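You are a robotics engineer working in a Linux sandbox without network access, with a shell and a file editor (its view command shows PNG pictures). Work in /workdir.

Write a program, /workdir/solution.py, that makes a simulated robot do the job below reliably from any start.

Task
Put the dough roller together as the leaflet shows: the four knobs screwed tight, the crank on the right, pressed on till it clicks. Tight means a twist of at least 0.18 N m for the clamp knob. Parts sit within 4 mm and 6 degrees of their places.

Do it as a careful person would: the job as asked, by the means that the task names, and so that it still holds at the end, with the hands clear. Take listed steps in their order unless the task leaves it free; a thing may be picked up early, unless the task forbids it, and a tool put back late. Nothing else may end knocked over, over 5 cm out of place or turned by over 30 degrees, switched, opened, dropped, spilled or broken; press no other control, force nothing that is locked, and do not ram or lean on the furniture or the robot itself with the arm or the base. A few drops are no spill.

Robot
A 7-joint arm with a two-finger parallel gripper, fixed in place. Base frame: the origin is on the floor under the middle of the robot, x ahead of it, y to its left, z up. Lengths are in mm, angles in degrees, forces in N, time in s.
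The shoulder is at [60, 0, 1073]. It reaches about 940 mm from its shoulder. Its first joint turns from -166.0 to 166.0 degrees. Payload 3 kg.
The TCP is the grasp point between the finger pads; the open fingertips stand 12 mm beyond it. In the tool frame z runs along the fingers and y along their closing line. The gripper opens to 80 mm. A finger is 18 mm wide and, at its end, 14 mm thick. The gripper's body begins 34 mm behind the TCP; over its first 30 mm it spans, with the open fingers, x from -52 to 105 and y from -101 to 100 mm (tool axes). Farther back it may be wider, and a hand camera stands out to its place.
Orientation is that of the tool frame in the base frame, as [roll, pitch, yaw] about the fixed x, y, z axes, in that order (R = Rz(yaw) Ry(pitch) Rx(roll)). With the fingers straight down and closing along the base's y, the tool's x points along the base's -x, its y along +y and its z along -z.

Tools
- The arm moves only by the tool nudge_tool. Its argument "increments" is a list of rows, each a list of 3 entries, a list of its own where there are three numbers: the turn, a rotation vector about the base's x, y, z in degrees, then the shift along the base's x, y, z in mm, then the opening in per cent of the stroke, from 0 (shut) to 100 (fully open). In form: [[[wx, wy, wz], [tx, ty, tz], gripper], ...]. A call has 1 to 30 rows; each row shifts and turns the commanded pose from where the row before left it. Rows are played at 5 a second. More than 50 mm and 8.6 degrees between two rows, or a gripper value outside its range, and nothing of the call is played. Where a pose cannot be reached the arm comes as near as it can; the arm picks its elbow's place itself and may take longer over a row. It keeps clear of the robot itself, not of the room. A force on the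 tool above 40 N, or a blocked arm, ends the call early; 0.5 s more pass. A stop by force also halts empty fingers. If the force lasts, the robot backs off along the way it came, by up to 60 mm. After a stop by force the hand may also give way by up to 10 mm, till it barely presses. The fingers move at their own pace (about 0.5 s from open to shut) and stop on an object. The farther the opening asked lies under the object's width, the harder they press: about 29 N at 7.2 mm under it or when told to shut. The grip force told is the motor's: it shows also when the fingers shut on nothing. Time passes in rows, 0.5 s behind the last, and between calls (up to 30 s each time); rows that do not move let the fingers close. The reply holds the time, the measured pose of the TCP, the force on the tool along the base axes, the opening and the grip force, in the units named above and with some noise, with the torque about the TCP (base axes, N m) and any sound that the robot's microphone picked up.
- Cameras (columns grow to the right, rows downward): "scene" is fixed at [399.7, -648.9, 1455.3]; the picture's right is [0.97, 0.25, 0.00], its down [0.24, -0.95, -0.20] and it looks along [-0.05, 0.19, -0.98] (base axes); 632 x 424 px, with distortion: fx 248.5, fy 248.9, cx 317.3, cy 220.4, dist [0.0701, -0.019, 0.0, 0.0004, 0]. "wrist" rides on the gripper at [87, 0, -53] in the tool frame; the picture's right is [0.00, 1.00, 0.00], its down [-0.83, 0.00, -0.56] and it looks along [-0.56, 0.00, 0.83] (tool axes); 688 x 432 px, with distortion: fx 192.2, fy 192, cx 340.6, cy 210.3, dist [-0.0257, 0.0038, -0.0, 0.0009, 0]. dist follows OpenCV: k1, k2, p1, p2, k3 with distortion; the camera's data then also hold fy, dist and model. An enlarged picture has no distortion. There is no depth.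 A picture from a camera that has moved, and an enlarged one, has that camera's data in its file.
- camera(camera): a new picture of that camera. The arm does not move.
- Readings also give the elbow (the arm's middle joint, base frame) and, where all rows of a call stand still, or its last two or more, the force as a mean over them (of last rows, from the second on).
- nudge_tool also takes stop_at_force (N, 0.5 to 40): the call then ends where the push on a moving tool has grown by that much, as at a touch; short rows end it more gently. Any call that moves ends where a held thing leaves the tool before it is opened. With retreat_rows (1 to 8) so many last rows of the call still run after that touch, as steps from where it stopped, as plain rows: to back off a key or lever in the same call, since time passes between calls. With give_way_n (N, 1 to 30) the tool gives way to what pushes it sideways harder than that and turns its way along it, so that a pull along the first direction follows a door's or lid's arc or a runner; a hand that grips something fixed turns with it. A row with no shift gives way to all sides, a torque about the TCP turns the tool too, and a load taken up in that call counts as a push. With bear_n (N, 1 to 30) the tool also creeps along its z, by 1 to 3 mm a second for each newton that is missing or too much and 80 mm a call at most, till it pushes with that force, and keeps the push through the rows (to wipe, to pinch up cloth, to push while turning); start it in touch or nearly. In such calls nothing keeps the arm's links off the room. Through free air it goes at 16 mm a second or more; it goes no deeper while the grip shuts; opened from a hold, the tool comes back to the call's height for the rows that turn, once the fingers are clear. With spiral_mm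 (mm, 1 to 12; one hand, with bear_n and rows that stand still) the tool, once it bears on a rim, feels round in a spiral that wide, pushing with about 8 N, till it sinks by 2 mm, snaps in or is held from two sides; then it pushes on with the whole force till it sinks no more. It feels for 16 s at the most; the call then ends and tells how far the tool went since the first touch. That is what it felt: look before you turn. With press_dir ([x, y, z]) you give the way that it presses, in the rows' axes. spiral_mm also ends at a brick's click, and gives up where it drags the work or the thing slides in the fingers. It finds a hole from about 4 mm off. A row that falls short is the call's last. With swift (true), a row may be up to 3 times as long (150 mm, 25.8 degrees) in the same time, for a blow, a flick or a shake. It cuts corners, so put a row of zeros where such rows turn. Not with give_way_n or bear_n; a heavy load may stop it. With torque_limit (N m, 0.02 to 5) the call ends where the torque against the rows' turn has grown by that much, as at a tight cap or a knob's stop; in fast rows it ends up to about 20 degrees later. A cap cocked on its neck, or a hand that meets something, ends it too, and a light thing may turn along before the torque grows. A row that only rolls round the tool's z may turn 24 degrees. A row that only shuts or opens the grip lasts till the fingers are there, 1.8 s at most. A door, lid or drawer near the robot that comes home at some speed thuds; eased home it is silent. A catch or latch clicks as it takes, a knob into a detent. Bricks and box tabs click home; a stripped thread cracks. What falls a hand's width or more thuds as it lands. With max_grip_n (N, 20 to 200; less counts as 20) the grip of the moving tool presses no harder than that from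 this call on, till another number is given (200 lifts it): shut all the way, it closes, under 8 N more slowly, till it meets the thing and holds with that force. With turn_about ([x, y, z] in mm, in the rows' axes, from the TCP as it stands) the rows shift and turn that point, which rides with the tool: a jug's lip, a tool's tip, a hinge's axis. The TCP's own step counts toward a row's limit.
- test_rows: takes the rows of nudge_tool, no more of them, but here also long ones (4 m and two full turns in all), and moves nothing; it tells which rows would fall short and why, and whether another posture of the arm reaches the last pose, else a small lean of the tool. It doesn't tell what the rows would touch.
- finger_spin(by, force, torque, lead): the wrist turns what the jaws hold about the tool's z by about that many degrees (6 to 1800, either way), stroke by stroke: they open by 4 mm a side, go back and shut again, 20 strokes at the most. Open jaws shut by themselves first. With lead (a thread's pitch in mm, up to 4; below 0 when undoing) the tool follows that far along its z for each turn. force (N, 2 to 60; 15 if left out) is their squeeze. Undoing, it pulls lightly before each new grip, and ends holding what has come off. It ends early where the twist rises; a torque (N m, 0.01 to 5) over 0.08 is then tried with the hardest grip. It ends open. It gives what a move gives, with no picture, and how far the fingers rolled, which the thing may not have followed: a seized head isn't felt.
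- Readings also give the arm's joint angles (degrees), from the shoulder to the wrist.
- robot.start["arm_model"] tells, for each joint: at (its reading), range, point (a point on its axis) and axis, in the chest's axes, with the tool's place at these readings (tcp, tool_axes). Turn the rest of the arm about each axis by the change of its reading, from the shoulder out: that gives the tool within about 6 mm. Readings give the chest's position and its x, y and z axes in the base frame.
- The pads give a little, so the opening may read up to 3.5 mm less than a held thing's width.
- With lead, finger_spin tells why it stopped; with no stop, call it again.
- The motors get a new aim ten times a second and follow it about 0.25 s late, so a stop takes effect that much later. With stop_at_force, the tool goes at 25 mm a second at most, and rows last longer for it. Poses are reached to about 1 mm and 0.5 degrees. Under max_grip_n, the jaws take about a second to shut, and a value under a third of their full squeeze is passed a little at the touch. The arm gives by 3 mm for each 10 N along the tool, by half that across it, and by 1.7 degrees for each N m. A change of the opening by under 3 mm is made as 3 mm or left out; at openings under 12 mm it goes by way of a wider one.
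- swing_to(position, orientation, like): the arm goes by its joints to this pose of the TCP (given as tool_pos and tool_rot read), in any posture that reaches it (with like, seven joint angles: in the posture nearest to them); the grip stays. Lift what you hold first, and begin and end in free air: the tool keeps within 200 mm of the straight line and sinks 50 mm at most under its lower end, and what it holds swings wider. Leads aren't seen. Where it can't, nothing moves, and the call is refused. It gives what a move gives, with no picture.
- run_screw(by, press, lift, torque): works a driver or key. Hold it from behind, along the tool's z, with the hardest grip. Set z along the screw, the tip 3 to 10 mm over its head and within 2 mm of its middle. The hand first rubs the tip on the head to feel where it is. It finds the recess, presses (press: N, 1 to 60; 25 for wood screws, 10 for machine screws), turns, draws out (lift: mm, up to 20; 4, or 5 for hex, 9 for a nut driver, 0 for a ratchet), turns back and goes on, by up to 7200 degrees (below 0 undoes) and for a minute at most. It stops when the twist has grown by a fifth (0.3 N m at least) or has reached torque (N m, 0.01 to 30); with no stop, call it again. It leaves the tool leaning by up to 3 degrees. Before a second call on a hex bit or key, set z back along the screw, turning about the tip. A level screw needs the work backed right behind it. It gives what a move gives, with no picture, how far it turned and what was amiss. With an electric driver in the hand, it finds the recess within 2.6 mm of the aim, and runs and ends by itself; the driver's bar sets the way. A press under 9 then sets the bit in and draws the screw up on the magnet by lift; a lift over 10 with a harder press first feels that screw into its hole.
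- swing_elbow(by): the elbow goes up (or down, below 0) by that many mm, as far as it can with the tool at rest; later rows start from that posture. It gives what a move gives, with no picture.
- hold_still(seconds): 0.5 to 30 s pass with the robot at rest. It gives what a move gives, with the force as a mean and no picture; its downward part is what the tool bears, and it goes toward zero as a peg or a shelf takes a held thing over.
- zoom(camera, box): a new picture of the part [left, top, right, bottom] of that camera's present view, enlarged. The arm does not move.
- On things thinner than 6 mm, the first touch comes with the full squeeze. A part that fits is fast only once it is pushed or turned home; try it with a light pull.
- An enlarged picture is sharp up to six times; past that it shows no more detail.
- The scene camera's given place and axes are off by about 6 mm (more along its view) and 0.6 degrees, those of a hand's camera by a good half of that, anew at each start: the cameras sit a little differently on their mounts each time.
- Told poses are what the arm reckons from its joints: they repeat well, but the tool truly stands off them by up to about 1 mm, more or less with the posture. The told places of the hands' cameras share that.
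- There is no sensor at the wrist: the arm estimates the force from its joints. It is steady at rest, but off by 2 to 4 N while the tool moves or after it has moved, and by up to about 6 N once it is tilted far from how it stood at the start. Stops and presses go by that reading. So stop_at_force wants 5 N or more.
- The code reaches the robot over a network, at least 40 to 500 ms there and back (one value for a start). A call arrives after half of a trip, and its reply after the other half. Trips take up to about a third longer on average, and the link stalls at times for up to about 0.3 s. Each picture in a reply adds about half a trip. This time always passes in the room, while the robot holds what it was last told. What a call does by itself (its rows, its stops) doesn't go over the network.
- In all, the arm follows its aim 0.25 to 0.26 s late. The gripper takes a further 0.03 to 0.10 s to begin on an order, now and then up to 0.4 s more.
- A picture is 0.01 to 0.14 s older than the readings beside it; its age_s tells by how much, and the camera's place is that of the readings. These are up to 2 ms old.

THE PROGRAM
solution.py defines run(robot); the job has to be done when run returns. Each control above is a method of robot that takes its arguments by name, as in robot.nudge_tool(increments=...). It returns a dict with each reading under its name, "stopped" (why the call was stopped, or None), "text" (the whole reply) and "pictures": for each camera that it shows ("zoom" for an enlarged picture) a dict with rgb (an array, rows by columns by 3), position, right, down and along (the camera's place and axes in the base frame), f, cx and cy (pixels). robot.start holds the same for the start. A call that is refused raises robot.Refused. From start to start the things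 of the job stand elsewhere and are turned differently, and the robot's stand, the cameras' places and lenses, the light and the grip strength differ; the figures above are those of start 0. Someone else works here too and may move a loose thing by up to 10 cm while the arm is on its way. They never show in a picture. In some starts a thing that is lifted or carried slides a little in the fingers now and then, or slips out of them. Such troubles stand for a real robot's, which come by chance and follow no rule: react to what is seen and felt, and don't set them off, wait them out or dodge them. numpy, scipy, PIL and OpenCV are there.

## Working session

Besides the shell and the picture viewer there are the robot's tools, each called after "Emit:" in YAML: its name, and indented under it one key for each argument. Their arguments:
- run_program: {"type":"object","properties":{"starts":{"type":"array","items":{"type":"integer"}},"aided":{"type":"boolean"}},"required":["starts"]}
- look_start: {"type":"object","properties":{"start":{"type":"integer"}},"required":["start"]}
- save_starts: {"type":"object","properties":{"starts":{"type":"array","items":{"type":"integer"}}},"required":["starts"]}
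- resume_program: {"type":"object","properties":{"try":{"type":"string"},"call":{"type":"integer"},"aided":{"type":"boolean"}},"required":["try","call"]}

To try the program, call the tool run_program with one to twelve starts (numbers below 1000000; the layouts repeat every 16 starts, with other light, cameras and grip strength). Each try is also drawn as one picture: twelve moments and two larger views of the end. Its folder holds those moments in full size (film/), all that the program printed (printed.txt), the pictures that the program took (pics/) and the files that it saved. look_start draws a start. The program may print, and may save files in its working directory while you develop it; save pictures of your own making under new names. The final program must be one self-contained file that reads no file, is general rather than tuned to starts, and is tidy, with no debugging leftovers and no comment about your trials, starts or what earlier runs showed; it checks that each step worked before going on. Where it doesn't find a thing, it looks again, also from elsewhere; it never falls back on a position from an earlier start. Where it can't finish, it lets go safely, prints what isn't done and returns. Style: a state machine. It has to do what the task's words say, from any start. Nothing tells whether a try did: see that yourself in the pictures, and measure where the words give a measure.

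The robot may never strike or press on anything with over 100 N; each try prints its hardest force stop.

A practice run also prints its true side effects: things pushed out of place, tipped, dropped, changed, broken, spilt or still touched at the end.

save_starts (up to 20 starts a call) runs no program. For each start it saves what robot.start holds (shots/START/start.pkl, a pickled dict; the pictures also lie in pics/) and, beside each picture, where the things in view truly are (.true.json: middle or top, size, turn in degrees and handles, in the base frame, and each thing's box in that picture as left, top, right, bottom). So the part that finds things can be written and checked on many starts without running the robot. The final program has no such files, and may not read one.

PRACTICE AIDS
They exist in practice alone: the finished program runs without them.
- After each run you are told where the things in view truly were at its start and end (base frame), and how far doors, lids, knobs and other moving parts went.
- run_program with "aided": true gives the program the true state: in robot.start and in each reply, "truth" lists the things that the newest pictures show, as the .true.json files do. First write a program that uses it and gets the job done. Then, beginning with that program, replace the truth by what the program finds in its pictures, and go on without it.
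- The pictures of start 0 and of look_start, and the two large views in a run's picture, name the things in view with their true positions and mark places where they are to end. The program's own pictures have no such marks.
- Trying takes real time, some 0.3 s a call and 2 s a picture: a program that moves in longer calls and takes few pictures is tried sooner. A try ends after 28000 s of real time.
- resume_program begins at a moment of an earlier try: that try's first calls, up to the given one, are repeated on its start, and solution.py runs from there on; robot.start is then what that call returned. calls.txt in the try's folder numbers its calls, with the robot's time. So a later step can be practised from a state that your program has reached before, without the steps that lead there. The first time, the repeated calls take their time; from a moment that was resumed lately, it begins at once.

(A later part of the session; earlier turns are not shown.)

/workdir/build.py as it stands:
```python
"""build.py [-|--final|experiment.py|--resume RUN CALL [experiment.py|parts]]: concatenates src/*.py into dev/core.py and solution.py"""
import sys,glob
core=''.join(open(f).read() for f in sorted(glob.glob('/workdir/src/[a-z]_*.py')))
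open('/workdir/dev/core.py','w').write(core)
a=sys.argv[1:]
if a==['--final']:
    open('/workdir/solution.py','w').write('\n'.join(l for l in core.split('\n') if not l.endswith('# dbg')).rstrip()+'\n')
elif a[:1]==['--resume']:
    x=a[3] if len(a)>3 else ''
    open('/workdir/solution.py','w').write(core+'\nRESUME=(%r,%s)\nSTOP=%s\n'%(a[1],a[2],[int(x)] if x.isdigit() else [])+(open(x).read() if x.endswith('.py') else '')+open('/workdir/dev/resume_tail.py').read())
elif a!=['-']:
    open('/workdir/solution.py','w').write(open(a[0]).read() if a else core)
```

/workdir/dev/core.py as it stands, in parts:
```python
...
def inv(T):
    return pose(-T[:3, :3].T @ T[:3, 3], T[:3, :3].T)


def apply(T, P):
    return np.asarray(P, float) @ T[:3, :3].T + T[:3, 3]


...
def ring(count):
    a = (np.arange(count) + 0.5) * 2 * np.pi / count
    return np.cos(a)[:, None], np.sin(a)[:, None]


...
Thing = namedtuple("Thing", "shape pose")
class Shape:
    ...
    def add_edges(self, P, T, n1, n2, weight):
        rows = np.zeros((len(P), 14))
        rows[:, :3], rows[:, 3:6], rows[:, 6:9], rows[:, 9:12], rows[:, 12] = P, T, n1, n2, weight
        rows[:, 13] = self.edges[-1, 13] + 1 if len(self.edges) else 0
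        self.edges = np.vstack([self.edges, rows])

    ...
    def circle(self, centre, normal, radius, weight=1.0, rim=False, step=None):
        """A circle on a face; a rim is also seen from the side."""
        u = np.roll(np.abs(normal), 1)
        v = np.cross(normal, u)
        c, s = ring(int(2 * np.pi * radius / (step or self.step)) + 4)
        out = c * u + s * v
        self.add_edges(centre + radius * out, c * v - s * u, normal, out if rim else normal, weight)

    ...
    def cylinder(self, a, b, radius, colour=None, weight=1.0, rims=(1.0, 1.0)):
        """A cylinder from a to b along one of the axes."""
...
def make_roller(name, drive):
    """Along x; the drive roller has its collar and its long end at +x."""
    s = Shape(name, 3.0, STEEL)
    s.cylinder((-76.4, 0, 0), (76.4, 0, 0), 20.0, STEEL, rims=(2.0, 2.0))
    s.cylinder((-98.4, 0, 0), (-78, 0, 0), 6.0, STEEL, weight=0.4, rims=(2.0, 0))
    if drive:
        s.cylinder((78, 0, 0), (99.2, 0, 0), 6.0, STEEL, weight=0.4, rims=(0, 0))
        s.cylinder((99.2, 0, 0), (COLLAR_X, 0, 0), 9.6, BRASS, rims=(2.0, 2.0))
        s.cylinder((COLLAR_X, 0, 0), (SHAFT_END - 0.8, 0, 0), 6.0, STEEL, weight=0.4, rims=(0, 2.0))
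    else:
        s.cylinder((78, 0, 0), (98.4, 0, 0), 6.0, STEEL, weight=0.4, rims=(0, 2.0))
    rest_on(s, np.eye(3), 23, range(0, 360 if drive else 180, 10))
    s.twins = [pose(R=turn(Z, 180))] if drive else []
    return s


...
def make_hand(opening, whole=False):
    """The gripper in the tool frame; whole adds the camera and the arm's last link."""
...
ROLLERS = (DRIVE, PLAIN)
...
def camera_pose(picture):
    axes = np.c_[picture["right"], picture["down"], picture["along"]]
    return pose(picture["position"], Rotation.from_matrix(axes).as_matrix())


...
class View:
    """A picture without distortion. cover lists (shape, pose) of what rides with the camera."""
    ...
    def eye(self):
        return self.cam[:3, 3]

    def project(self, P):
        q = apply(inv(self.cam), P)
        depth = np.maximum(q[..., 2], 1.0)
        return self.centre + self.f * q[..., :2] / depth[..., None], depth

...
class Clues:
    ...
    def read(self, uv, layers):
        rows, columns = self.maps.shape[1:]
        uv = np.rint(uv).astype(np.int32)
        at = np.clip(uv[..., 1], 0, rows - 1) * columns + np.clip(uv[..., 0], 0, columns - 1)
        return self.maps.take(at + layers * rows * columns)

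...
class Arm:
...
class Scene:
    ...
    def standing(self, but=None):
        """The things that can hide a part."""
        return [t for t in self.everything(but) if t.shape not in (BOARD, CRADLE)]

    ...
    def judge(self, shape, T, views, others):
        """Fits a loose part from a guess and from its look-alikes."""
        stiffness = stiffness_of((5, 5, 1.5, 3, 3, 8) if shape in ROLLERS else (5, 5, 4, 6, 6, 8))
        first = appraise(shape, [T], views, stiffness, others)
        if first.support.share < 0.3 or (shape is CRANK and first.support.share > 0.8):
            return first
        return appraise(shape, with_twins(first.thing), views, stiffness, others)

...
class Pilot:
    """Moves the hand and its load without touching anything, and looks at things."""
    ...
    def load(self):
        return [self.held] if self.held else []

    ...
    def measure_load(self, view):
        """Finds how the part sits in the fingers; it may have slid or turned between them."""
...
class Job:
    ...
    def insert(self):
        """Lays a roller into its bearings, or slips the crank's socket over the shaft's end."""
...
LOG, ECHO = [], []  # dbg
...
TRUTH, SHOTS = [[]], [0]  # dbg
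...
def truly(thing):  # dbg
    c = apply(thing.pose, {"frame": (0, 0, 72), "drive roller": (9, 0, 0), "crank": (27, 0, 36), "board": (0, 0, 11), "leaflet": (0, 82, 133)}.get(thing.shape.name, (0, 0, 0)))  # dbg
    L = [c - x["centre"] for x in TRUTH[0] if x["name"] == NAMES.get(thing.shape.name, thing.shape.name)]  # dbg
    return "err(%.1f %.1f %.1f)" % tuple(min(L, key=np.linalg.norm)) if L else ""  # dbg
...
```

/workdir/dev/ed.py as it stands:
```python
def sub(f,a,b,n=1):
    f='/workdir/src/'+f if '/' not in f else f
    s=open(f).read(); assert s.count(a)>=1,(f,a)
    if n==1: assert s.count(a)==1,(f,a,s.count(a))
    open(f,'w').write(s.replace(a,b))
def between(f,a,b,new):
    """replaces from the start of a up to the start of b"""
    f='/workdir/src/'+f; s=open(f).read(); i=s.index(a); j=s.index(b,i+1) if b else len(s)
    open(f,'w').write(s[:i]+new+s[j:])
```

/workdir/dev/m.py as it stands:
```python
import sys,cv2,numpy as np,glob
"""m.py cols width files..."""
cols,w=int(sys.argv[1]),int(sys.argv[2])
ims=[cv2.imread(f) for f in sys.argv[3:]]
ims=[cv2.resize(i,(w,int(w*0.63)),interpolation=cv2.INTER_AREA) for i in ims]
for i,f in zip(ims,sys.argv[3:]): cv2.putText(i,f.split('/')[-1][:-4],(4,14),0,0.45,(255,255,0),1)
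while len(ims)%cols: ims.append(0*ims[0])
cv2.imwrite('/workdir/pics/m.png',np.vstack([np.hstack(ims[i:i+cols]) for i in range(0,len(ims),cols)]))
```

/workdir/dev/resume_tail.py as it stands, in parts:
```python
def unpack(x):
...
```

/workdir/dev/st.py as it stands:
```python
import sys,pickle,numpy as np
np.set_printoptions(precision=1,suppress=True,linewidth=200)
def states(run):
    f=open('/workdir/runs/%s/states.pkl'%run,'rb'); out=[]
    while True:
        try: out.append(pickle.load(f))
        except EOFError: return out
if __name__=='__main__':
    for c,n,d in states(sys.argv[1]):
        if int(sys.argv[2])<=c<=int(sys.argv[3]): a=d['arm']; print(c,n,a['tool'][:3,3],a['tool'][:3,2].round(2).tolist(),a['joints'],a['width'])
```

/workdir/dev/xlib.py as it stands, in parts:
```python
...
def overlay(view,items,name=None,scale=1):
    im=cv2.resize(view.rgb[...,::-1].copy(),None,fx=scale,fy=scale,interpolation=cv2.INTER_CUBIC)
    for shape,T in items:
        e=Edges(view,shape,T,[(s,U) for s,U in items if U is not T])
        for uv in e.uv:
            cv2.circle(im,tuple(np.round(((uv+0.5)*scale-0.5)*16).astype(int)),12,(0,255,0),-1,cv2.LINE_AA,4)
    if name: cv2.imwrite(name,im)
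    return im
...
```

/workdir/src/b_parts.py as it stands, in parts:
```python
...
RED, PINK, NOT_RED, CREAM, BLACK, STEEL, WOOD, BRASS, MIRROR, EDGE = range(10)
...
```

```bash
cd /workdir && ls runs/031_start23/*.jpg; grep -h "in hand" runs/026_start*/log.txt | grep "w 39" | cut -c1-130; python3 dev/m.py 2 688 runs/031_start23/s011_held.jpg runs/031_start23/s012_align.jpg
```

```text
runs/031_start23/s001_near.jpg
runs/031_start23/s002_near.jpg
runs/031_start23/s003_last.jpg
runs/031_start23/s004_held.jpg
runs/031_start23/s005_align.jpg
runs/031_start23/s006_check.jpg
runs/031_start23/s007_check.jpg
runs/031_start23/s008_near.jpg
runs/031_start23/s009_near.jpg
runs/031_start23/s010_last.jpg
runs/031_start23/s011_held.jpg
runs/031_start23/s012_align.jpg
runs/031_start23/s013_check.jpg
runs/031_start23/s014_check.jpg
  in hand s0.74/m133/n1 s0.75/m138/n1 moved (-0.17 0.32 -0.55 -0.03 -0.47 -0.12) w 39.30 err(-0.0 0.6 0.4)
  in hand s0.77/m147/n1 s0.77/m148/n1 moved (0.19 0.06 0.08 -0.00 0.29 0.07) w 39.30 err(-0.2 0.2 0.2)
  in hand s0.76/m141/n1 s0.76/m141/n1 moved (-0.16 0.35 -0.35 -0.04 -0.32 -0.13) w 39.30 err(0.1 0.6 0.4)
  in hand s0.76/m142/n1 s0.78/m154/n1 moved (-0.15 0.08 -0.19 -0.01 -0.20 -0.01) w 39.30 err(0.6 0.7 0.5)
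  in hand s0.64/m81/n1 s0.67/m91/n1 moved (0.32 0.35 -0.12 -0.02 0.49 0.30) w 39.40 err(0.3 -0.1 0.8)
  in hand s0.70/m103/n1 s0.78/m134/n1 moved (1.76 0.13 -0.59 -0.01 -1.16 -0.09) w 39.40 err(-2.1 1.3 1.1)
  in hand s0.63/m80/n1 s0.73/m115/n1 moved (1.49 0.33 -0.36 -0.03 -0.72 0.19) w 39.40 err(-0.6 2.0 1.2)
  in hand s0.81/m144/n1 s0.81/m146/n1 moved (0.07 0.09 -0.33 -0.01 0.01 -0.01) w 39.40 err(2.1 -0.0 1.6)
  in hand s0.75/m131/n1 s0.75/m131/n1 moved (0.34 -0.43 -0.21 0.04 -0.12 0.16) w 39.30 err(-0.5 -0.2 -0.3)
  in hand s0.76/m138/n1 s0.79/m147/n1 moved (0.02 -0.08 0.05 0.01 0.04 0.05) w 39.30 err(0.3 0.2 0.2)
  in hand s0.71/m116/n1 s0.81/m147/n1 moved (2.11 -0.40 -0.44 0.04 -0.91 -0.16) w 39.30 err(1.0 1.1 -0.0)
  in hand s0.82/m151/n1 s0.82/m151/n1 moved (-0.02 -0.06 -0.25 0.00 -0.05 0.05) w 39.30 err(1.2 -1.0 0.5)
  in hand s0.76/m129/n1 s0.76/m129/n1 moved (0.12 0.15 -0.34 -0.01 0.16 -0.14) w 39.50 err(0.5 -0.2 0.3)
  in hand s0.73/m120/n1 s0.77/m144/n1 moved (0.17 0.02 -0.06 -0.00 0.23 0.08) w 39.50 err(-0.1 -0.1 1.0)
  in hand s0.73/m121/n1 s0.76/m141/n1 moved (0.74 0.12 -0.47 -0.01 -0.10 0.24) w 39.50 err(-0.3 -0.6 0.7)
  in hand s0.66/m97/n1 s0.74/m131/n1 moved (1.98 0.11 0.18 -0.00 -0.56 0.16) w 39.50 err(-0.9 1.4 -0.2)
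  in hand s0.75/m130/n1 s0.75/m130/n1 moved (0.32 -0.42 0.11 0.04 1.13 -0.03) w 39.40 err(-0.5 -0.6 -0.7)
  in hand s0.80/m148/n1 s0.80/m148/n1 moved (-0.04 -0.17 -0.20 0.02 -0.15 0.10) w 39.40 err(-1.0 -0.0 0.4)
  in hand s0.78/m141/n1 s0.79/m143/n1 moved (0.64 -0.58 -0.34 0.05 -0.37 -0.01) w 39.40 err(0.7 1.4 0.6)
  in hand s0.78/m139/n1 s0.79/m143/n1 moved (0.02 -0.21 -0.63 0.02 0.16 -0.06) w 39.40 err(1.3 -1.0 0.8)
  in hand s0.75/m144/n1 s0.75/m144/n1 moved (-0.34 0.64 0.68 -0.07 -0.31 0.43) w 39.50 err(-0.4 -1.0 -0.1)
  in hand s0.77/m155/n1 s0.77/m155/n1 moved (-0.05 -0.01 -0.07 0.00 -0.07 -0.02) w 39.50 err(-0.1 0.0 0.3)
  in hand s0.66/m90/n1 s0.65/m93/n1 moved (-0.14 0.68 0.59 -0.06 0.01 0.04) w 39.50 err(-0.1 -1.5 0.3)
  in hand s0.74/m131/n1 s0.78/m144/n1 moved (1.41 0.08 -0.12 -0.01 1.86 -0.13) w 39.50 err(-1.7 -0.2 1.1)
  in hand s0.67/m94/n1 s0.74/m120/n1 moved (2.25 -0.38 -0.71 0.04 0.13 -0.05) w 39.40 err(-1.9 2.0 0.6)
  in hand s0.77/m134/n1 s0.77/m138/n1 moved (-0.36 0.01 0.06 -0.00 0.36 0.02) w 39.40 err(-1.6 -1.9 0.6)
  in hand s0.69/m107/n1 s0.75/m130/n1 moved (2.07 -0.23 0.07 0.04 -0.83 -0.29) w 39.20 err(1.0 -2.4 59.3)
  in hand s0.80/m148/n1 s0.80/m148/n1 moved (0.01 0.05 -0.36 -0.01 -0.16 0.03) w 39.20 err(-270.7 -224.1 120.1)
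  in hand s0.74/m132/n1 s0.74/m132/n1 moved (1.05 0.57 -0.41 -0.05 0.04 0.11) w 39.40 err(0.2 0.0 0.4)
  in hand s0.76/m141/n1 s0.79/m152/n1 moved (0.02 0.05 0.11 -0.00 0.01 -0.09) w 39.40 err(-0.0 -0.3 0.2)
  in hand s0.72/m121/n1 s0.72/m121/n1 moved (0.09 0.69 -0.75 -0.07 0.17 0.31) w 39.40 err(-0.0 -0.5 -0.2)
  in hand s0.67/m97/n1 s0.75/m133/n1 moved (2.03 0.04 0.20 -0.00 -0.10 0.03) w 39.40 err(-2.5 -0.9 -0.4)
```

View /workdir/pics/m.png

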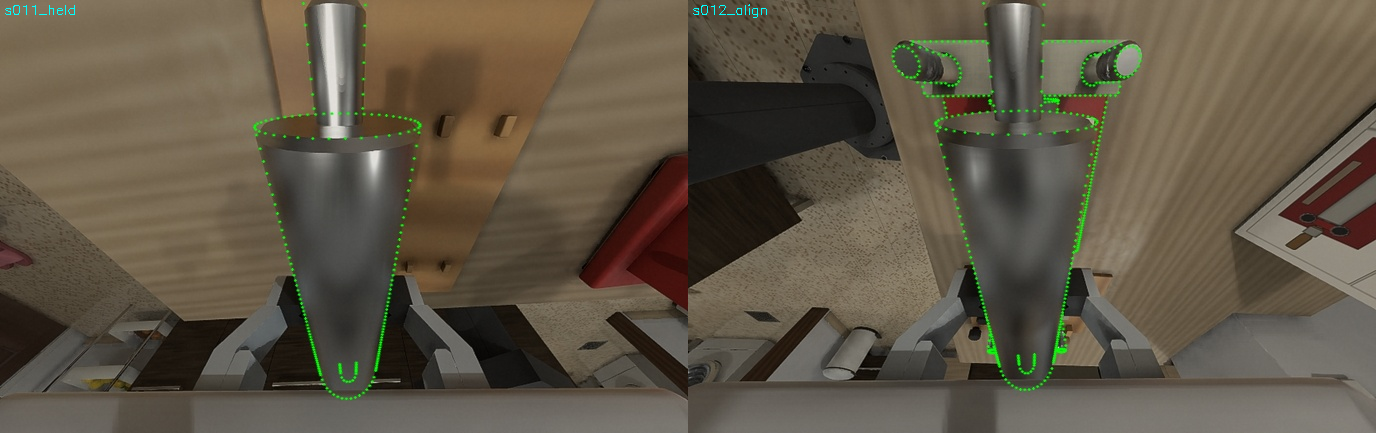

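```bash
cd /workdir && ls runs/026_start23/pics | sed -n 5,14p; python3 -c "
import json;d=json.load(open('/workdir/runs/026_start23/pics/002_zoom.json'));print(d.keys())"; grep -c zoom runs/026_start23/calls.txt; cat > dev/rl.py <<'EOF'
"""offline replay helpers"""
import sys,json,glob,os
sys.path.insert(0,'/workdir/dev')
from xlib import *
import core
from st import states
exec(open('/workdir/dev/resume_tail.py').read().split('def restore')[0])
def zooms(run):
    calls=[int(l.split()[0]) for l in open(f'/workdir/runs/{run}/calls.txt') if l.split()[-1]=='zoom']
    files=sorted(glob.glob(f'/workdir/runs/{run}/pics/*_zoom.json'),key=lambda f:int(os.path.basename(f).split('_')[0]))
    assert len(calls)==len(files),(len(calls),len(files))
    return dict(zip(calls,files))
def picture(f):
    d=json.load(open(f)); d['rgb']=cv2.imread(f[:-4]+'png')[...,::-1].copy(); return d
def rebuild(d):
    arm=Arm.__new__(Arm); vars(arm).update({k:unpack(v) for k,v in d['arm'].items()})
    sc=Scene(None,None); vars(sc).update({k:unpack(v) for k,v in d['scene'].items()})
    p=Pilot(arm,sc); vars(p).update({k:unpack(v) for k,v in d['pilot'].items()})
    return arm,sc,p,{k:unpack(v) for k,v in d['job'].items()}
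def view_of(arm,f,held=(),width=None):
    pic=picture(f); tool=camera_pose(pic)@inv(arm.mount)
    return View(pic,arm.correction,tool,[Thing(s,tool@T) for s,T in [Thing(make_hand(round(arm.width if width is None else width)),np.eye(4)),*held]])
EOF
cat > dev/t_roll.py <<'EOF'
from rl import *
for run in sorted(os.path.basename(r) for r in glob.glob('/workdir/runs/026_*')):
    Z_=zooms(run); out=[]
    for c,n,d in states(run):
        if n=='carry':
            arm,sc,p,job=rebuild(d)
            if p.held.shape in ROLLERS:
                v=view_of(arm,Z_[c+1],p.load()); before=p.held.pose; p.measure_load(v)
                out.append('%s %s'%(core.LOG[-1].split()[2:4],(p.held.pose-before)[:3,3].round(1)))
    print(run,*out)
EOF
cd dev; python3 t_roll.py; cd ..; python3 - <<'EOF'
import sys; sys.path.insert(0,'/workdir/dev')
from ed import *
sub('b_parts.py','''    s.cylinder((-98.4, 0, 0)''','''    for side in (-X, X):
        s.circle(78 * side, side, 18.4, 2.0)
    s.cylinder((-98.4, 0, 0)''')
EOF
python3 build.py -; cd dev; python3 t_roll.py
```

```text
002_zoom.json
002_zoom.png
003_zoom.json
003_zoom.png
006_zoom.json
006_zoom.png
010_zoom.json
010_zoom.png
014_zoom.json
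014_zoom.png
dict_keys(['position', 'right', 'down', 'along', 'f', 'cx', 'cy', 'age_s'])
112
026_start16 ['s0.74/m133/n1', 's0.75/m138/n1'] [-0.2  0.3 -0.6] ['s0.76/m141/n1', 's0.76/m141/n1'] [-0.2  0.3 -0.4]
026_start17 ['s0.64/m81/n1', 's0.67/m91/n1'] [ 0.3  0.4 -0.1] ['s0.63/m80/n1', 's0.73/m115/n1'] [ 1.5  0.3 -0.4]
026_start18 ['s0.75/m131/n1', 's0.75/m131/n1'] [ 0.3 -0.4 -0.2] ['s0.71/m116/n1', 's0.81/m147/n1'] [ 2.1 -0.4 -0.4]
026_start19 ['s0.76/m129/n1', 's0.76/m129/n1'] [ 0.1  0.2 -0.3] ['s0.73/m121/n1', 's0.76/m141/n1'] [ 0.7  0.1 -0.5]
026_start20 ['s0.75/m130/n1', 's0.75/m130/n1'] [ 0.3 -0.4  0.1] ['s0.78/m141/n1', 's0.79/m143/n1'] [ 0.6 -0.6 -0.3]
026_start22 ['s0.75/m144/n1', 's0.75/m144/n1'] [-0.3  0.6  0.7] ['s0.66/m90/n1', 's0.65/m93/n1'] [-0.1  0.7  0.6]
026_start23 ['s0.67/m94/n1', 's0.74/m120/n1'] [ 2.3 -0.4 -0.7] ['s0.69/m107/n1', 's0.75/m130/n1'] [ 2.1 -0.2  0.1]
026_start25 ['s0.74/m132/n1', 's0.74/m132/n1'] [ 1.   0.6 -0.4] ['s0.72/m121/n1', 's0.72/m121/n1'] [ 0.1  0.7 -0.7]
026_start16 ['s0.68/m131/n1', 's0.73/m133/n1'] [ 1.9  0.3 -0.6] ['s0.68/m131/n1', 's0.68/m131/n1'] [ 0.3  0.4 -0.3]
026_start17 ['s0.64/m102/n1', 's0.64/m103/n1'] [ 0.5  0.4 -0.1] ['s0.60/m83/n1', 's0.60/m83/n1'] [-0.1  0.3 -0.4]
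026_start18 ['s0.72/m152/n1', 's0.72/m152/n1'] [ 0.5 -0.4 -0.2] ['s0.70/m142/n1', 's0.70/m142/n1'] [ 0.5 -0.4 -0.3]
026_start19 ['s0.71/m142/n1', 's0.71/m143/n1'] [ 0.5  0.2 -0.3] ['s0.70/m135/n1', 's0.70/m135/n1'] [ 1.1  0.1 -0.5]
026_start20 ['s0.77/m153/n1', 's0.77/m158/n1'] [ 0.5 -0.6 -0.3] ['s0.76/m167/n1', 's0.76/m167/n1'] [-1.  -0.6 -0.3]
026_start22 ['s0.73/m168/n1', 's0.73/m169/n1'] [-0.2  0.6  0.7] ['s0.65/m113/n1', 's0.66/m117/n1'] [0.  0.7 0.6]
026_start23 ['s0.67/m118/n1', 's0.67/m118/n1'] [ 0.5 -0.4 -0.6] ['s0.69/m132/n1', 's0.69/m132/n1'] [ 0.4 -0.4  0.4]
026_start25 ['s0.63/m101/n1', 's0.72/m151/n1'] [ 1.4  0.6 -0.3] ['s0.67/m123/n1', 's0.67/m123/n1'] [ 0.5  0.7 -0.8]
```

```bash
cd /workdir/dev && cat > t_roll2.py <<'EOF'
from rl import *
ims=[]
for run in ('026_start16','026_start25','026_start20','026_start23'):
    Z_=zooms(run)
    for c,n,d in states(run):
        if n=='carry':
            arm,sc,p,job=rebuild(d)
            if p.held.shape in ROLLERS:
                v=view_of(arm,Z_[c+1],p.load()); t=v.cover[1]; v.cover=v.cover[:1]
                im=overlay(v,[t],scale=3); u=(v.project(apply(v.tool,(78,0,0)))[0]*3).astype(int)
                ims.append(im[max(0,u[1]-360):max(0,u[1]-360)+500,u[0]-330:u[0]+330])
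cv2.imwrite('/workdir/pics/m.png',np.vstack([np.hstack(ims[i:i+2]) for i in (0,2)]))
EOF
python3 t_roll2.py
```

```text
(no output)
```

View /workdir/pics/m.png

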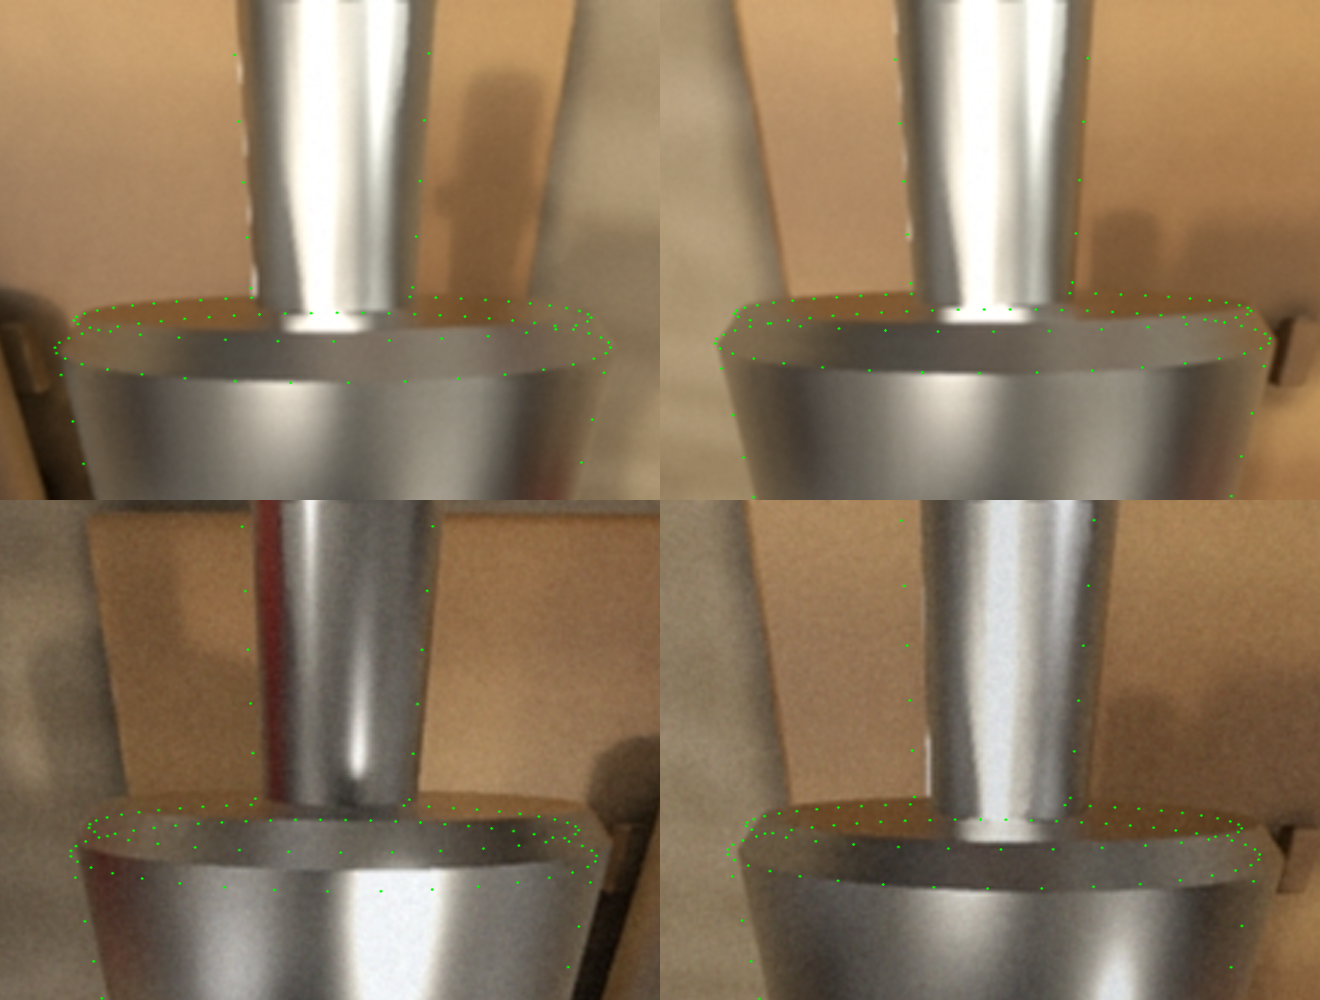

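```bash
cd /workdir && cat > dev/t_roll3.py <<'EOF'
from rl import *
import re
for run in sorted(os.path.basename(r) for r in glob.glob('/workdir/runs/026_*')):
    Z_=zooms(run); out=[]; S=states(run)
    tr=json.load(open(f'/workdir/shots/{int(run[-2:])%16}/pics/000_scene.true.json')); tr=tr.get('things',tr) if isinstance(tr,dict) else tr
    core.TRUTH[0]=tr
    for (c,n,d),(c2,n2,d2) in zip(S,S[1:]):
        if n=='choose' and d['job']['shape'][1].endswith('roller'):
            arm,sc,p,job=rebuild(d); V=[view_of(arm,f) for k,f in Z_.items() if c<k<=c2]
            t=[t for t in sc.loose if t.shape is job['shape']][0]
            s=sc.judge(*t,V,sc.standing(t)); out.append('%.2f %s'%(s.support.share,truly(s.thing)))
    print(run,*out)
EOF
cd dev; python3 t_roll3.py; cd ..; python3 - <<'EOF'
import sys; sys.path.insert(0,'/workdir/dev')
from ed import *
between('b_parts.py','    s.cylinder((-76.4, 0, 0)','    s.cylinder((-98.4','''    s.cylinder((-76, 0, 0), (76, 0, 0), 20.0, STEEL, rims=(0, 0))
    cos, sin = ring(44)
    out, along = cos * Y + sin * Z, cos * Z - sin * Y
    for side in (-X, X):        # the two edges of each chamfer
        s.add_edges(76 * side + 20 * out, along, out, (out + 2 * side) / np.sqrt(5), 2.0)
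        s.add_edges(78 * side + 18 * out, along, side, (2 * out + side) / np.sqrt(5), 2.0)
''')
EOF
python3 build.py -; cd dev; python3 t_roll3.py; python3 t_roll.py
```

```text
026_start16 0.74 err(0.0 0.6 -0.3) 0.75 err(0.1 0.9 -0.2)
026_start17 0.65 err(0.2 0.7 0.7) 0.68 err(0.2 1.0 0.3)
026_start18 0.82 err(-0.5 -1.1 -0.3) 0.75 err(-0.2 -0.8 -0.3)
026_start19 0.75 err(0.2 0.2 -0.0) 0.79 err(1.0 -0.7 -0.6)
026_start20 0.69 err(-0.3 -0.4 -0.0) 0.79 err(0.1 -0.6 0.2)
026_start22 0.82 err(0.4 -0.9 0.9) 0.59 err(0.9 -0.4 0.9)
026_start23 0.82 err(-0.7 0.4 -0.2) 0.72 err(-0.1 -0.7 0.1)
026_start25 0.78 err(-0.0 -0.0 -0.4) 0.66 err(1.0 0.0 -1.0)
026_start16 0.72 err(0.0 0.6 -0.4) 0.73 err(-0.2 1.1 -0.2)
026_start17 0.64 err(0.2 0.4 1.0) 0.67 err(0.5 1.3 1.1)
026_start18 0.77 err(-0.7 -1.2 -0.2) 0.75 err(-0.5 -1.0 -0.6)
026_start19 0.77 err(-0.1 0.2 0.1) 0.79 err(1.2 -0.7 -0.2)
026_start20 0.72 err(-0.6 -0.5 0.5) 0.77 err(0.3 -0.5 0.5)
026_start22 0.77 err(0.1 -0.6 1.1) 0.61 err(0.9 -0.2 1.0)
026_start23 0.79 err(-1.0 0.7 -0.1) 0.71 err(0.1 -0.9 0.1)
026_start25 0.73 err(-0.4 0.2 -0.4) 0.65 err(0.8 -0.5 0.1)
026_start16 ['s0.84/m180/n1', 's0.84/m180/n1'] [ 0.3  0.3 -0.5] ['s0.85/m185/n1', 's0.85/m185/n1'] [ 0.3  0.3 -0.3]
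026_start17 ['s0.78/m158/n1', 's0.78/m158/n1'] [ 0.6  0.3 -0.1] ['s0.79/m166/n1', 's0.79/m168/n1'] [-0.1  0.3 -0.3]
026_start18 ['s0.89/m218/n1', 's0.89/m218/n1'] [ 0.6 -0.4 -0.2] ['s0.88/m216/n1', 's0.88/m216/n1'] [ 0.5 -0.4 -0.2]
026_start19 ['s0.88/m200/n1', 's0.88/m200/n1'] [ 0.6  0.2 -0.3] ['s0.88/m201/n1', 's0.88/m201/n1'] [ 1.2  0.1 -0.5]
026_start20 ['s0.91/m157/n1', 's0.91/m159/n1'] [ 0.4 -0.6 -0.4] ['s0.90/m196/n1', 's0.90/m196/n1'] [-0.9 -0.6 -0.3]
026_start22 ['s0.88/m232/n1', 's0.88/m233/n1'] [-0.2  0.6  0.7] ['s0.82/m182/n1', 's0.82/m185/n1'] [0.1 0.7 0.6]
026_start23 ['s0.84/m186/n1', 's0.84/m186/n1'] [ 0.6 -0.4 -0.6] ['s0.84/m192/n1', 's0.84/m192/n1'] [ 0.5 -0.4  0.4]
026_start25 ['s0.71/m123/n1', 's0.84/m182/n1'] [ 1.4  0.6 -0.3] ['s0.84/m181/n1', 's0.84/m181/n1'] [ 0.5  0.7 -0.7]
```

```bash
cd /workdir && for f in runs/0[12]*/log.txt; do awk -v f=$f '/^STATE/{s=$2" "$3} /HEARD|slipped/{print f, s, $0}' $f; done | grep -v "snap\|click" | cut -c1-170 | head -40; cat src/d_search.py
```

```text
runs/021_start16/log.txt lift 1373.80 SETBACK the crank has slipped out of the fingers
runs/021_start16/log.txt carry 1406.40   HEARD heard: thud
runs/021_start16/log.txt carry 1406.40 SETBACK the crank has slipped out of the fingers
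runs/021_start16/log.txt carry 1442.20   HEARD heard: thud
runs/021_start16/log.txt carry 1442.20 SETBACK the crank has slipped out of the fingers
runs/026_start19/log.txt lift 158.60 SETBACK the tall block has slipped out of the fingers


# --------------------------------------------------------------------------
# Searching a picture for a shape by its colours and edges
# --------------------------------------------------------------------------

EDGE_BINS = 8


def material_maps(rgb, table):
    """How much each pixel looks like each material, judged against the table's colour."""
    picture = log_colour(rgb)
    if table is None:
        table = np.median(picture[::4, ::4], axis=(0, 1))
    a, b, light = (picture - np.float32(table)).transpose(2, 0, 1)
    grey, red = -a - b, (a - b - 0.3) / 0.15
    steel = np.minimum((grey - 0.12) / 0.08, (light + 0.8) / 0.3)
    maps = {RED: red, PINK: red + 1, NOT_RED: -red,
            STEEL: steel, MIRROR: np.clip(steel, -0.2, 1), BRASS: (b - 0.1) / 0.1,
            CREAM: np.minimum.reduce([(grey - 0.08) / 0.05, (0.34 - grey) / 0.08, (light + 0.15) / 0.25]),
            BLACK: np.maximum(np.minimum((grey - 0.13) / 0.07, (-0.25 - light) / 0.2),
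                              np.minimum((-1.1 - light) / 0.25, -red)),
            WOOD: np.minimum((-grey - 0.13) / 0.07, -red)}
    return [maps[k] for k in range(EDGE)]


def edge_maps(lab, slack):
    """For each direction, whether an edge runs across it within so many pixels."""
    gx, gy = (cv2.Sobel(lab, cv2.CV_32F, *d, scale=0.25) for d in ((1, 0), (0, 1)))
    xx, xy, yy = (cv2.blur((u * v).sum(2), (3, 3)) for u, v in ((gx, gx), (gx, gy), (gy, gy)))
    disc = cv2.getStructuringElement(cv2.MORPH_ELLIPSE, (2 * round(slack) + 1,) * 2)
    maps = []
    for angle in np.arange(EDGE_BINS) * np.pi / EDGE_BINS:
        c, s = np.float32([np.cos(angle), np.sin(angle)])
        step = np.sqrt(np.maximum(c * c * xx + 2 * c * s * xy + s * s * yy, 0))
        strength = np.clip((step - 2) / 4, 0, 1) * (step * step > 0.85 * (xx + yy))
        maps.append(2 * cv2.GaussianBlur(cv2.dilate(strength, disc), (0, 0), slack / 2) - 0.9)
    return maps


class Clues:
    """What the pixels of a view speak for: maps from -1 to 1, with 0 where nothing is known."""

    def __init__(self, view, level, table=None, known=()):
        self.view = view
        ground = view.on_plane(np.array(view.rgb.shape[1::-1]) / 2, level)
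        slack = np.clip(1.8 * view.f / view.project(ground)[1][0], 1.5, 8)
        self.maps = np.clip(material_maps(view.rgb, table) + edge_maps(view.lab, slack), -1, 1)
        self.maps[:, [0, -1]] = self.maps[:, :, [0, -1]] = 0
        self.erase([*view.cover, *known])

    def erase(self, things, grow=2.0):
        rows, columns = self.maps.shape[1:]
        uv = np.mgrid[1:columns + 2:3, 1:rows + 2:3].T
        far = self.view.eye + 3000 * self.view.rays(uv.reshape(-1, 2))
        hidden = np.zeros(len(far), bool)
        for shape, T in things:
            hidden |= shape.hides(apply(inv(T), self.view.eye), apply(inv(T), far), grow)
        self.maps[:, hidden.reshape(uv.shape[:2]).repeat(3, 0).repeat(3, 1)[:rows, :columns]] = 0

    def blobs(self, colour, height, least):
        """The pixels in and just around each patch of a colour that covers so many square mm at that height."""
        mask = (cv2.blur(self.maps[colour], (3, 3)) > 0.15).astype(np.uint8)
        count, labels, stats, middles = cv2.connectedComponentsWithStats(
            cv2.morphologyEx(mask, cv2.MORPH_CLOSE, np.ones((5, 5), np.uint8)))
        size = self.view.project(self.view.on_plane(middles, height))[1] / self.view.f
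        return [np.argwhere(cv2.dilate(np.uint8(labels == k), np.ones((1 + 2 * int(4 / size[k]),) * 2)))[:, ::-1]
                for k in range(1, count)
                if stats[k, cv2.CC_STAT_AREA] > max(20, least / size[k] ** 2) and 80 < size[k] * self.view.f < 2000]

    def paint(self, shape, T):
        """The skin that tells a shape's colour: pixels, materials and areas. Pale sides mirror the table."""
        eye, S = apply(inv(T), self.view.eye), shape.skin
        look = eye - S[:, :3]
        weight = S[:, 7] * (look * S[:, 3:6]).sum(1) / np.linalg.norm(look, axis=1)
        pale = np.isin(S[:, 6], (CREAM, STEEL, MIRROR))
        weight[pale] *= np.clip(2.5 * S[pale, 3:6] @ T[2, :3] - 0.8, 0, 1)
        keep = np.flatnonzero((weight > 0) & (S[:, 6] >= 0))
        keep = keep[~shape.hides(eye, S[keep, :3], -0.5)]
        uv, depth = self.view.project(apply(T, S[keep, :3]))
        return uv, S[keep, 6].astype(int), weight[keep] * (self.view.f / depth) ** 2

    def draw(self, shape, T):
        """The same for its edges, each as a band."""
        e = Edges(self.view, shape, T)
        bins = np.rint(heading(e.normal.T) * EDGE_BINS / 180).astype(int) % EDGE_BINS
        return e.uv, EDGE + bins, 3.0 * shape.step * e.weight / e.mm ** 2

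    def read(self, uv, layers):
        rows, columns = self.maps.shape[1:]
        uv = np.rint(uv).astype(np.int32)
        at = np.clip(uv[..., 1], 0, rows - 1) * columns + np.clip(uv[..., 0], 0, columns - 1)
        return self.maps.take(at + layers * rows * columns)

    def likeness(self, shape, T):
        """How well the colours bear out a pose: the mean over the skin in view, and the share that is in view."""
        uv, colours, area = self.paint(shape, T)
        value = self.read(uv, colours)
        seen = area @ (value != 0) + 1e-6
        return area @ value / seen, seen / (area.sum() + 1e-3)

    def slide(self, shape, T, pixels):
        """Moves a pose on its level till its main colour centres on the best of the pixels: score, pose, pixel."""
        def carried(T, start, end):
            a, b = self.view.on_plane([start, end], T[2, 3] + shape.lift)
            return shifted(T, b - a)

        T = carried(T, self.view.project(T[:3, 3] + shape.lift * Z)[0], pixels.mean(0))
        uv, layers, area = map(np.concatenate, zip(self.paint(shape, T), self.draw(shape, T)))
        main = area * (layers == shape.colour)
        if not main.sum():
            return -np.inf, T, pixels[0]
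        anchor = main @ uv / main.sum()
        scores = self.read(np.float32(uv - anchor) + np.float32(pixels[:, None]), layers) @ area
        best = pixels[scores.argmax()]
        return scores.max(), carried(T, anchor, best), best

    def match(self, shape, blob, levels):
        """The likely poses of a shape in a blob, up to two for each way in which it can lie; the best first."""
        step = max(2, int(np.sqrt(len(blob) / 150)))
        pixels = blob[(blob % step == 0).all(1)]
        if not len(pixels):
            return []
        near = np.mgrid[-3:4, -3:4].reshape(2, -1).T * step / 3
        spot = self.view.on_plane(pixels.mean(0), np.mean(levels))[0]
        rise = (levels[1] - levels[0]) / 3 if len(levels) > 1 else 0
        rough = []
        for R, height, yaws in shape.rests:
            tried = sorted((self.slide(shape, pose((*spot[:2], level + height), turn(Z, yaw) @ R), pixels)
                            for yaw in yaws for level in levels), key=lambda t: -t[0])
            other = [t for t in tried if np.linalg.norm(rotvec(t[1][:3, :3] @ tried[0][1][:3, :3].T)) > 70]
            rough += [(*t, len(yaws)) for t in tried[:1] + other[:1 if max(yaws) > 180 else 0]]
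        enough = max(1e-6, 0.45 * max(t[0] for t in rough))
        found = [max((self.slide(shape, pose(T[:3, 3] + dz * Z, turn(Z, yaw) @ T[:3, :3]), pixel + near)
                      for yaw in (0, -3, 3, -6, 6)[:count] for dz in {-rise, 0, rise}), key=lambda t: t[0])
                 for score, T, pixel, count in rough if score > enough]
        return [t[:2] for t in sorted(found, key=lambda t: -t[0])]
```

```bash
cd /workdir && for f in runs/02[1-6]*/log.txt; do echo -n "$f: "; awk '/STATE click_on/{p=1} p&&/  push/{printf "%s/%sN ", $2,$3} p&&/  frame s/{print $0; exit}' $f | cut -c1-200; echo; done | grep "/.*N"
```

```text
runs/021_start16/log.txt: 2.52/(-0.40N -1.86/(-2.30N 
runs/021_start21/log.txt: 1.72/(-0.60N -0.70/(-1.90N 
runs/026_start16/log.txt: 3.61/-1.47N 1.87/-0.28N -0.38/-0.06N -1.38/3.55N   frame s0.58/m33/n1 (-0.04 0.24 0.00) err(0.8 0.3 0.2)
runs/026_start17/log.txt: 4.48/0.72N 2.96/1.39N 0.15/-0.50N   frame s0.77/m61/n1 (-0.02 -0.10 0.01) err(-0.1 0.1 1.0)
runs/026_start18/log.txt: 3.78/1.31N 1.72/0.90N -0.11/2.89N -1.65/3.65N   frame s0.81/m192/n2 (-0.80 0.11 -0.05) err(0.1 -0.3 0.1)
runs/026_start20/log.txt: 4.28/1.67N 2.46/0.66N 0.75/2.24N -0.16/6.41N   frame s0.80/m115/n2 (0.10 0.27 -0.18) err(-0.2 0.5 0.8)
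runs/026_start22/log.txt: 4.73/1.95N 2.43/3.23N 1.13/4.30N 0.20/6.23N   frame s0.69/m115/n2 (0.25 0.21 0.05) err(0.0 -0.9 0.5)
runs/026_start23/log.txt: 5.07/0.31N 2.56/0.07N 0.92/2.50N -0.52/3.66N -1.41/5.72N   frame s0.83/m211/n2 (0.23 -0.21 0.07) err(0.4 -0.1 0.2)
```

```bash
cd /workdir && ls && wc -l src/*.py && cat build.py
```

```text
build.py
dev
mont.py
pics
runs
shots
solution.py
src
start0
   271 src/a_geometry.py
   287 src/b_parts.py
   183 src/c_vision.py
   137 src/d_search.py
   209 src/e_arm.py
   178 src/f_scene.py
   220 src/g_plan.py
   160 src/h_pilot.py
   468 src/i_job.py
    65 src/z_debug.py
  2178 total
"""build.py [-|--final|experiment.py|--resume RUN CALL [experiment.py|parts]]: concatenates src/*.py into dev/core.py and solution.py"""
import sys,glob
core=''.join(open(f).read() for f in sorted(glob.glob('/workdir/src/[a-z]_*.py')))
open('/workdir/dev/core.py','w').write(core)
a=sys.argv[1:]
if a==['--final']:
    open('/workdir/solution.py','w').write('\n'.join(l for l in core.split('\n') if not l.endswith('# dbg')).rstrip()+'\n')
elif a[:1]==['--resume']:
    x=a[3] if len(a)>3 else ''
    open('/workdir/solution.py','w').write(core+'\nRESUME=(%r,%s)\nSTOP=%s\n'%(a[1],a[2],[int(x)] if x.isdigit() else [])+(open(x).read() if x.endswith('.py') else '')+open('/workdir/dev/resume_tail.py').read())
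elif a!=['-']:
    open('/workdir/solution.py','w').write(open(a[0]).read() if a else core)
```

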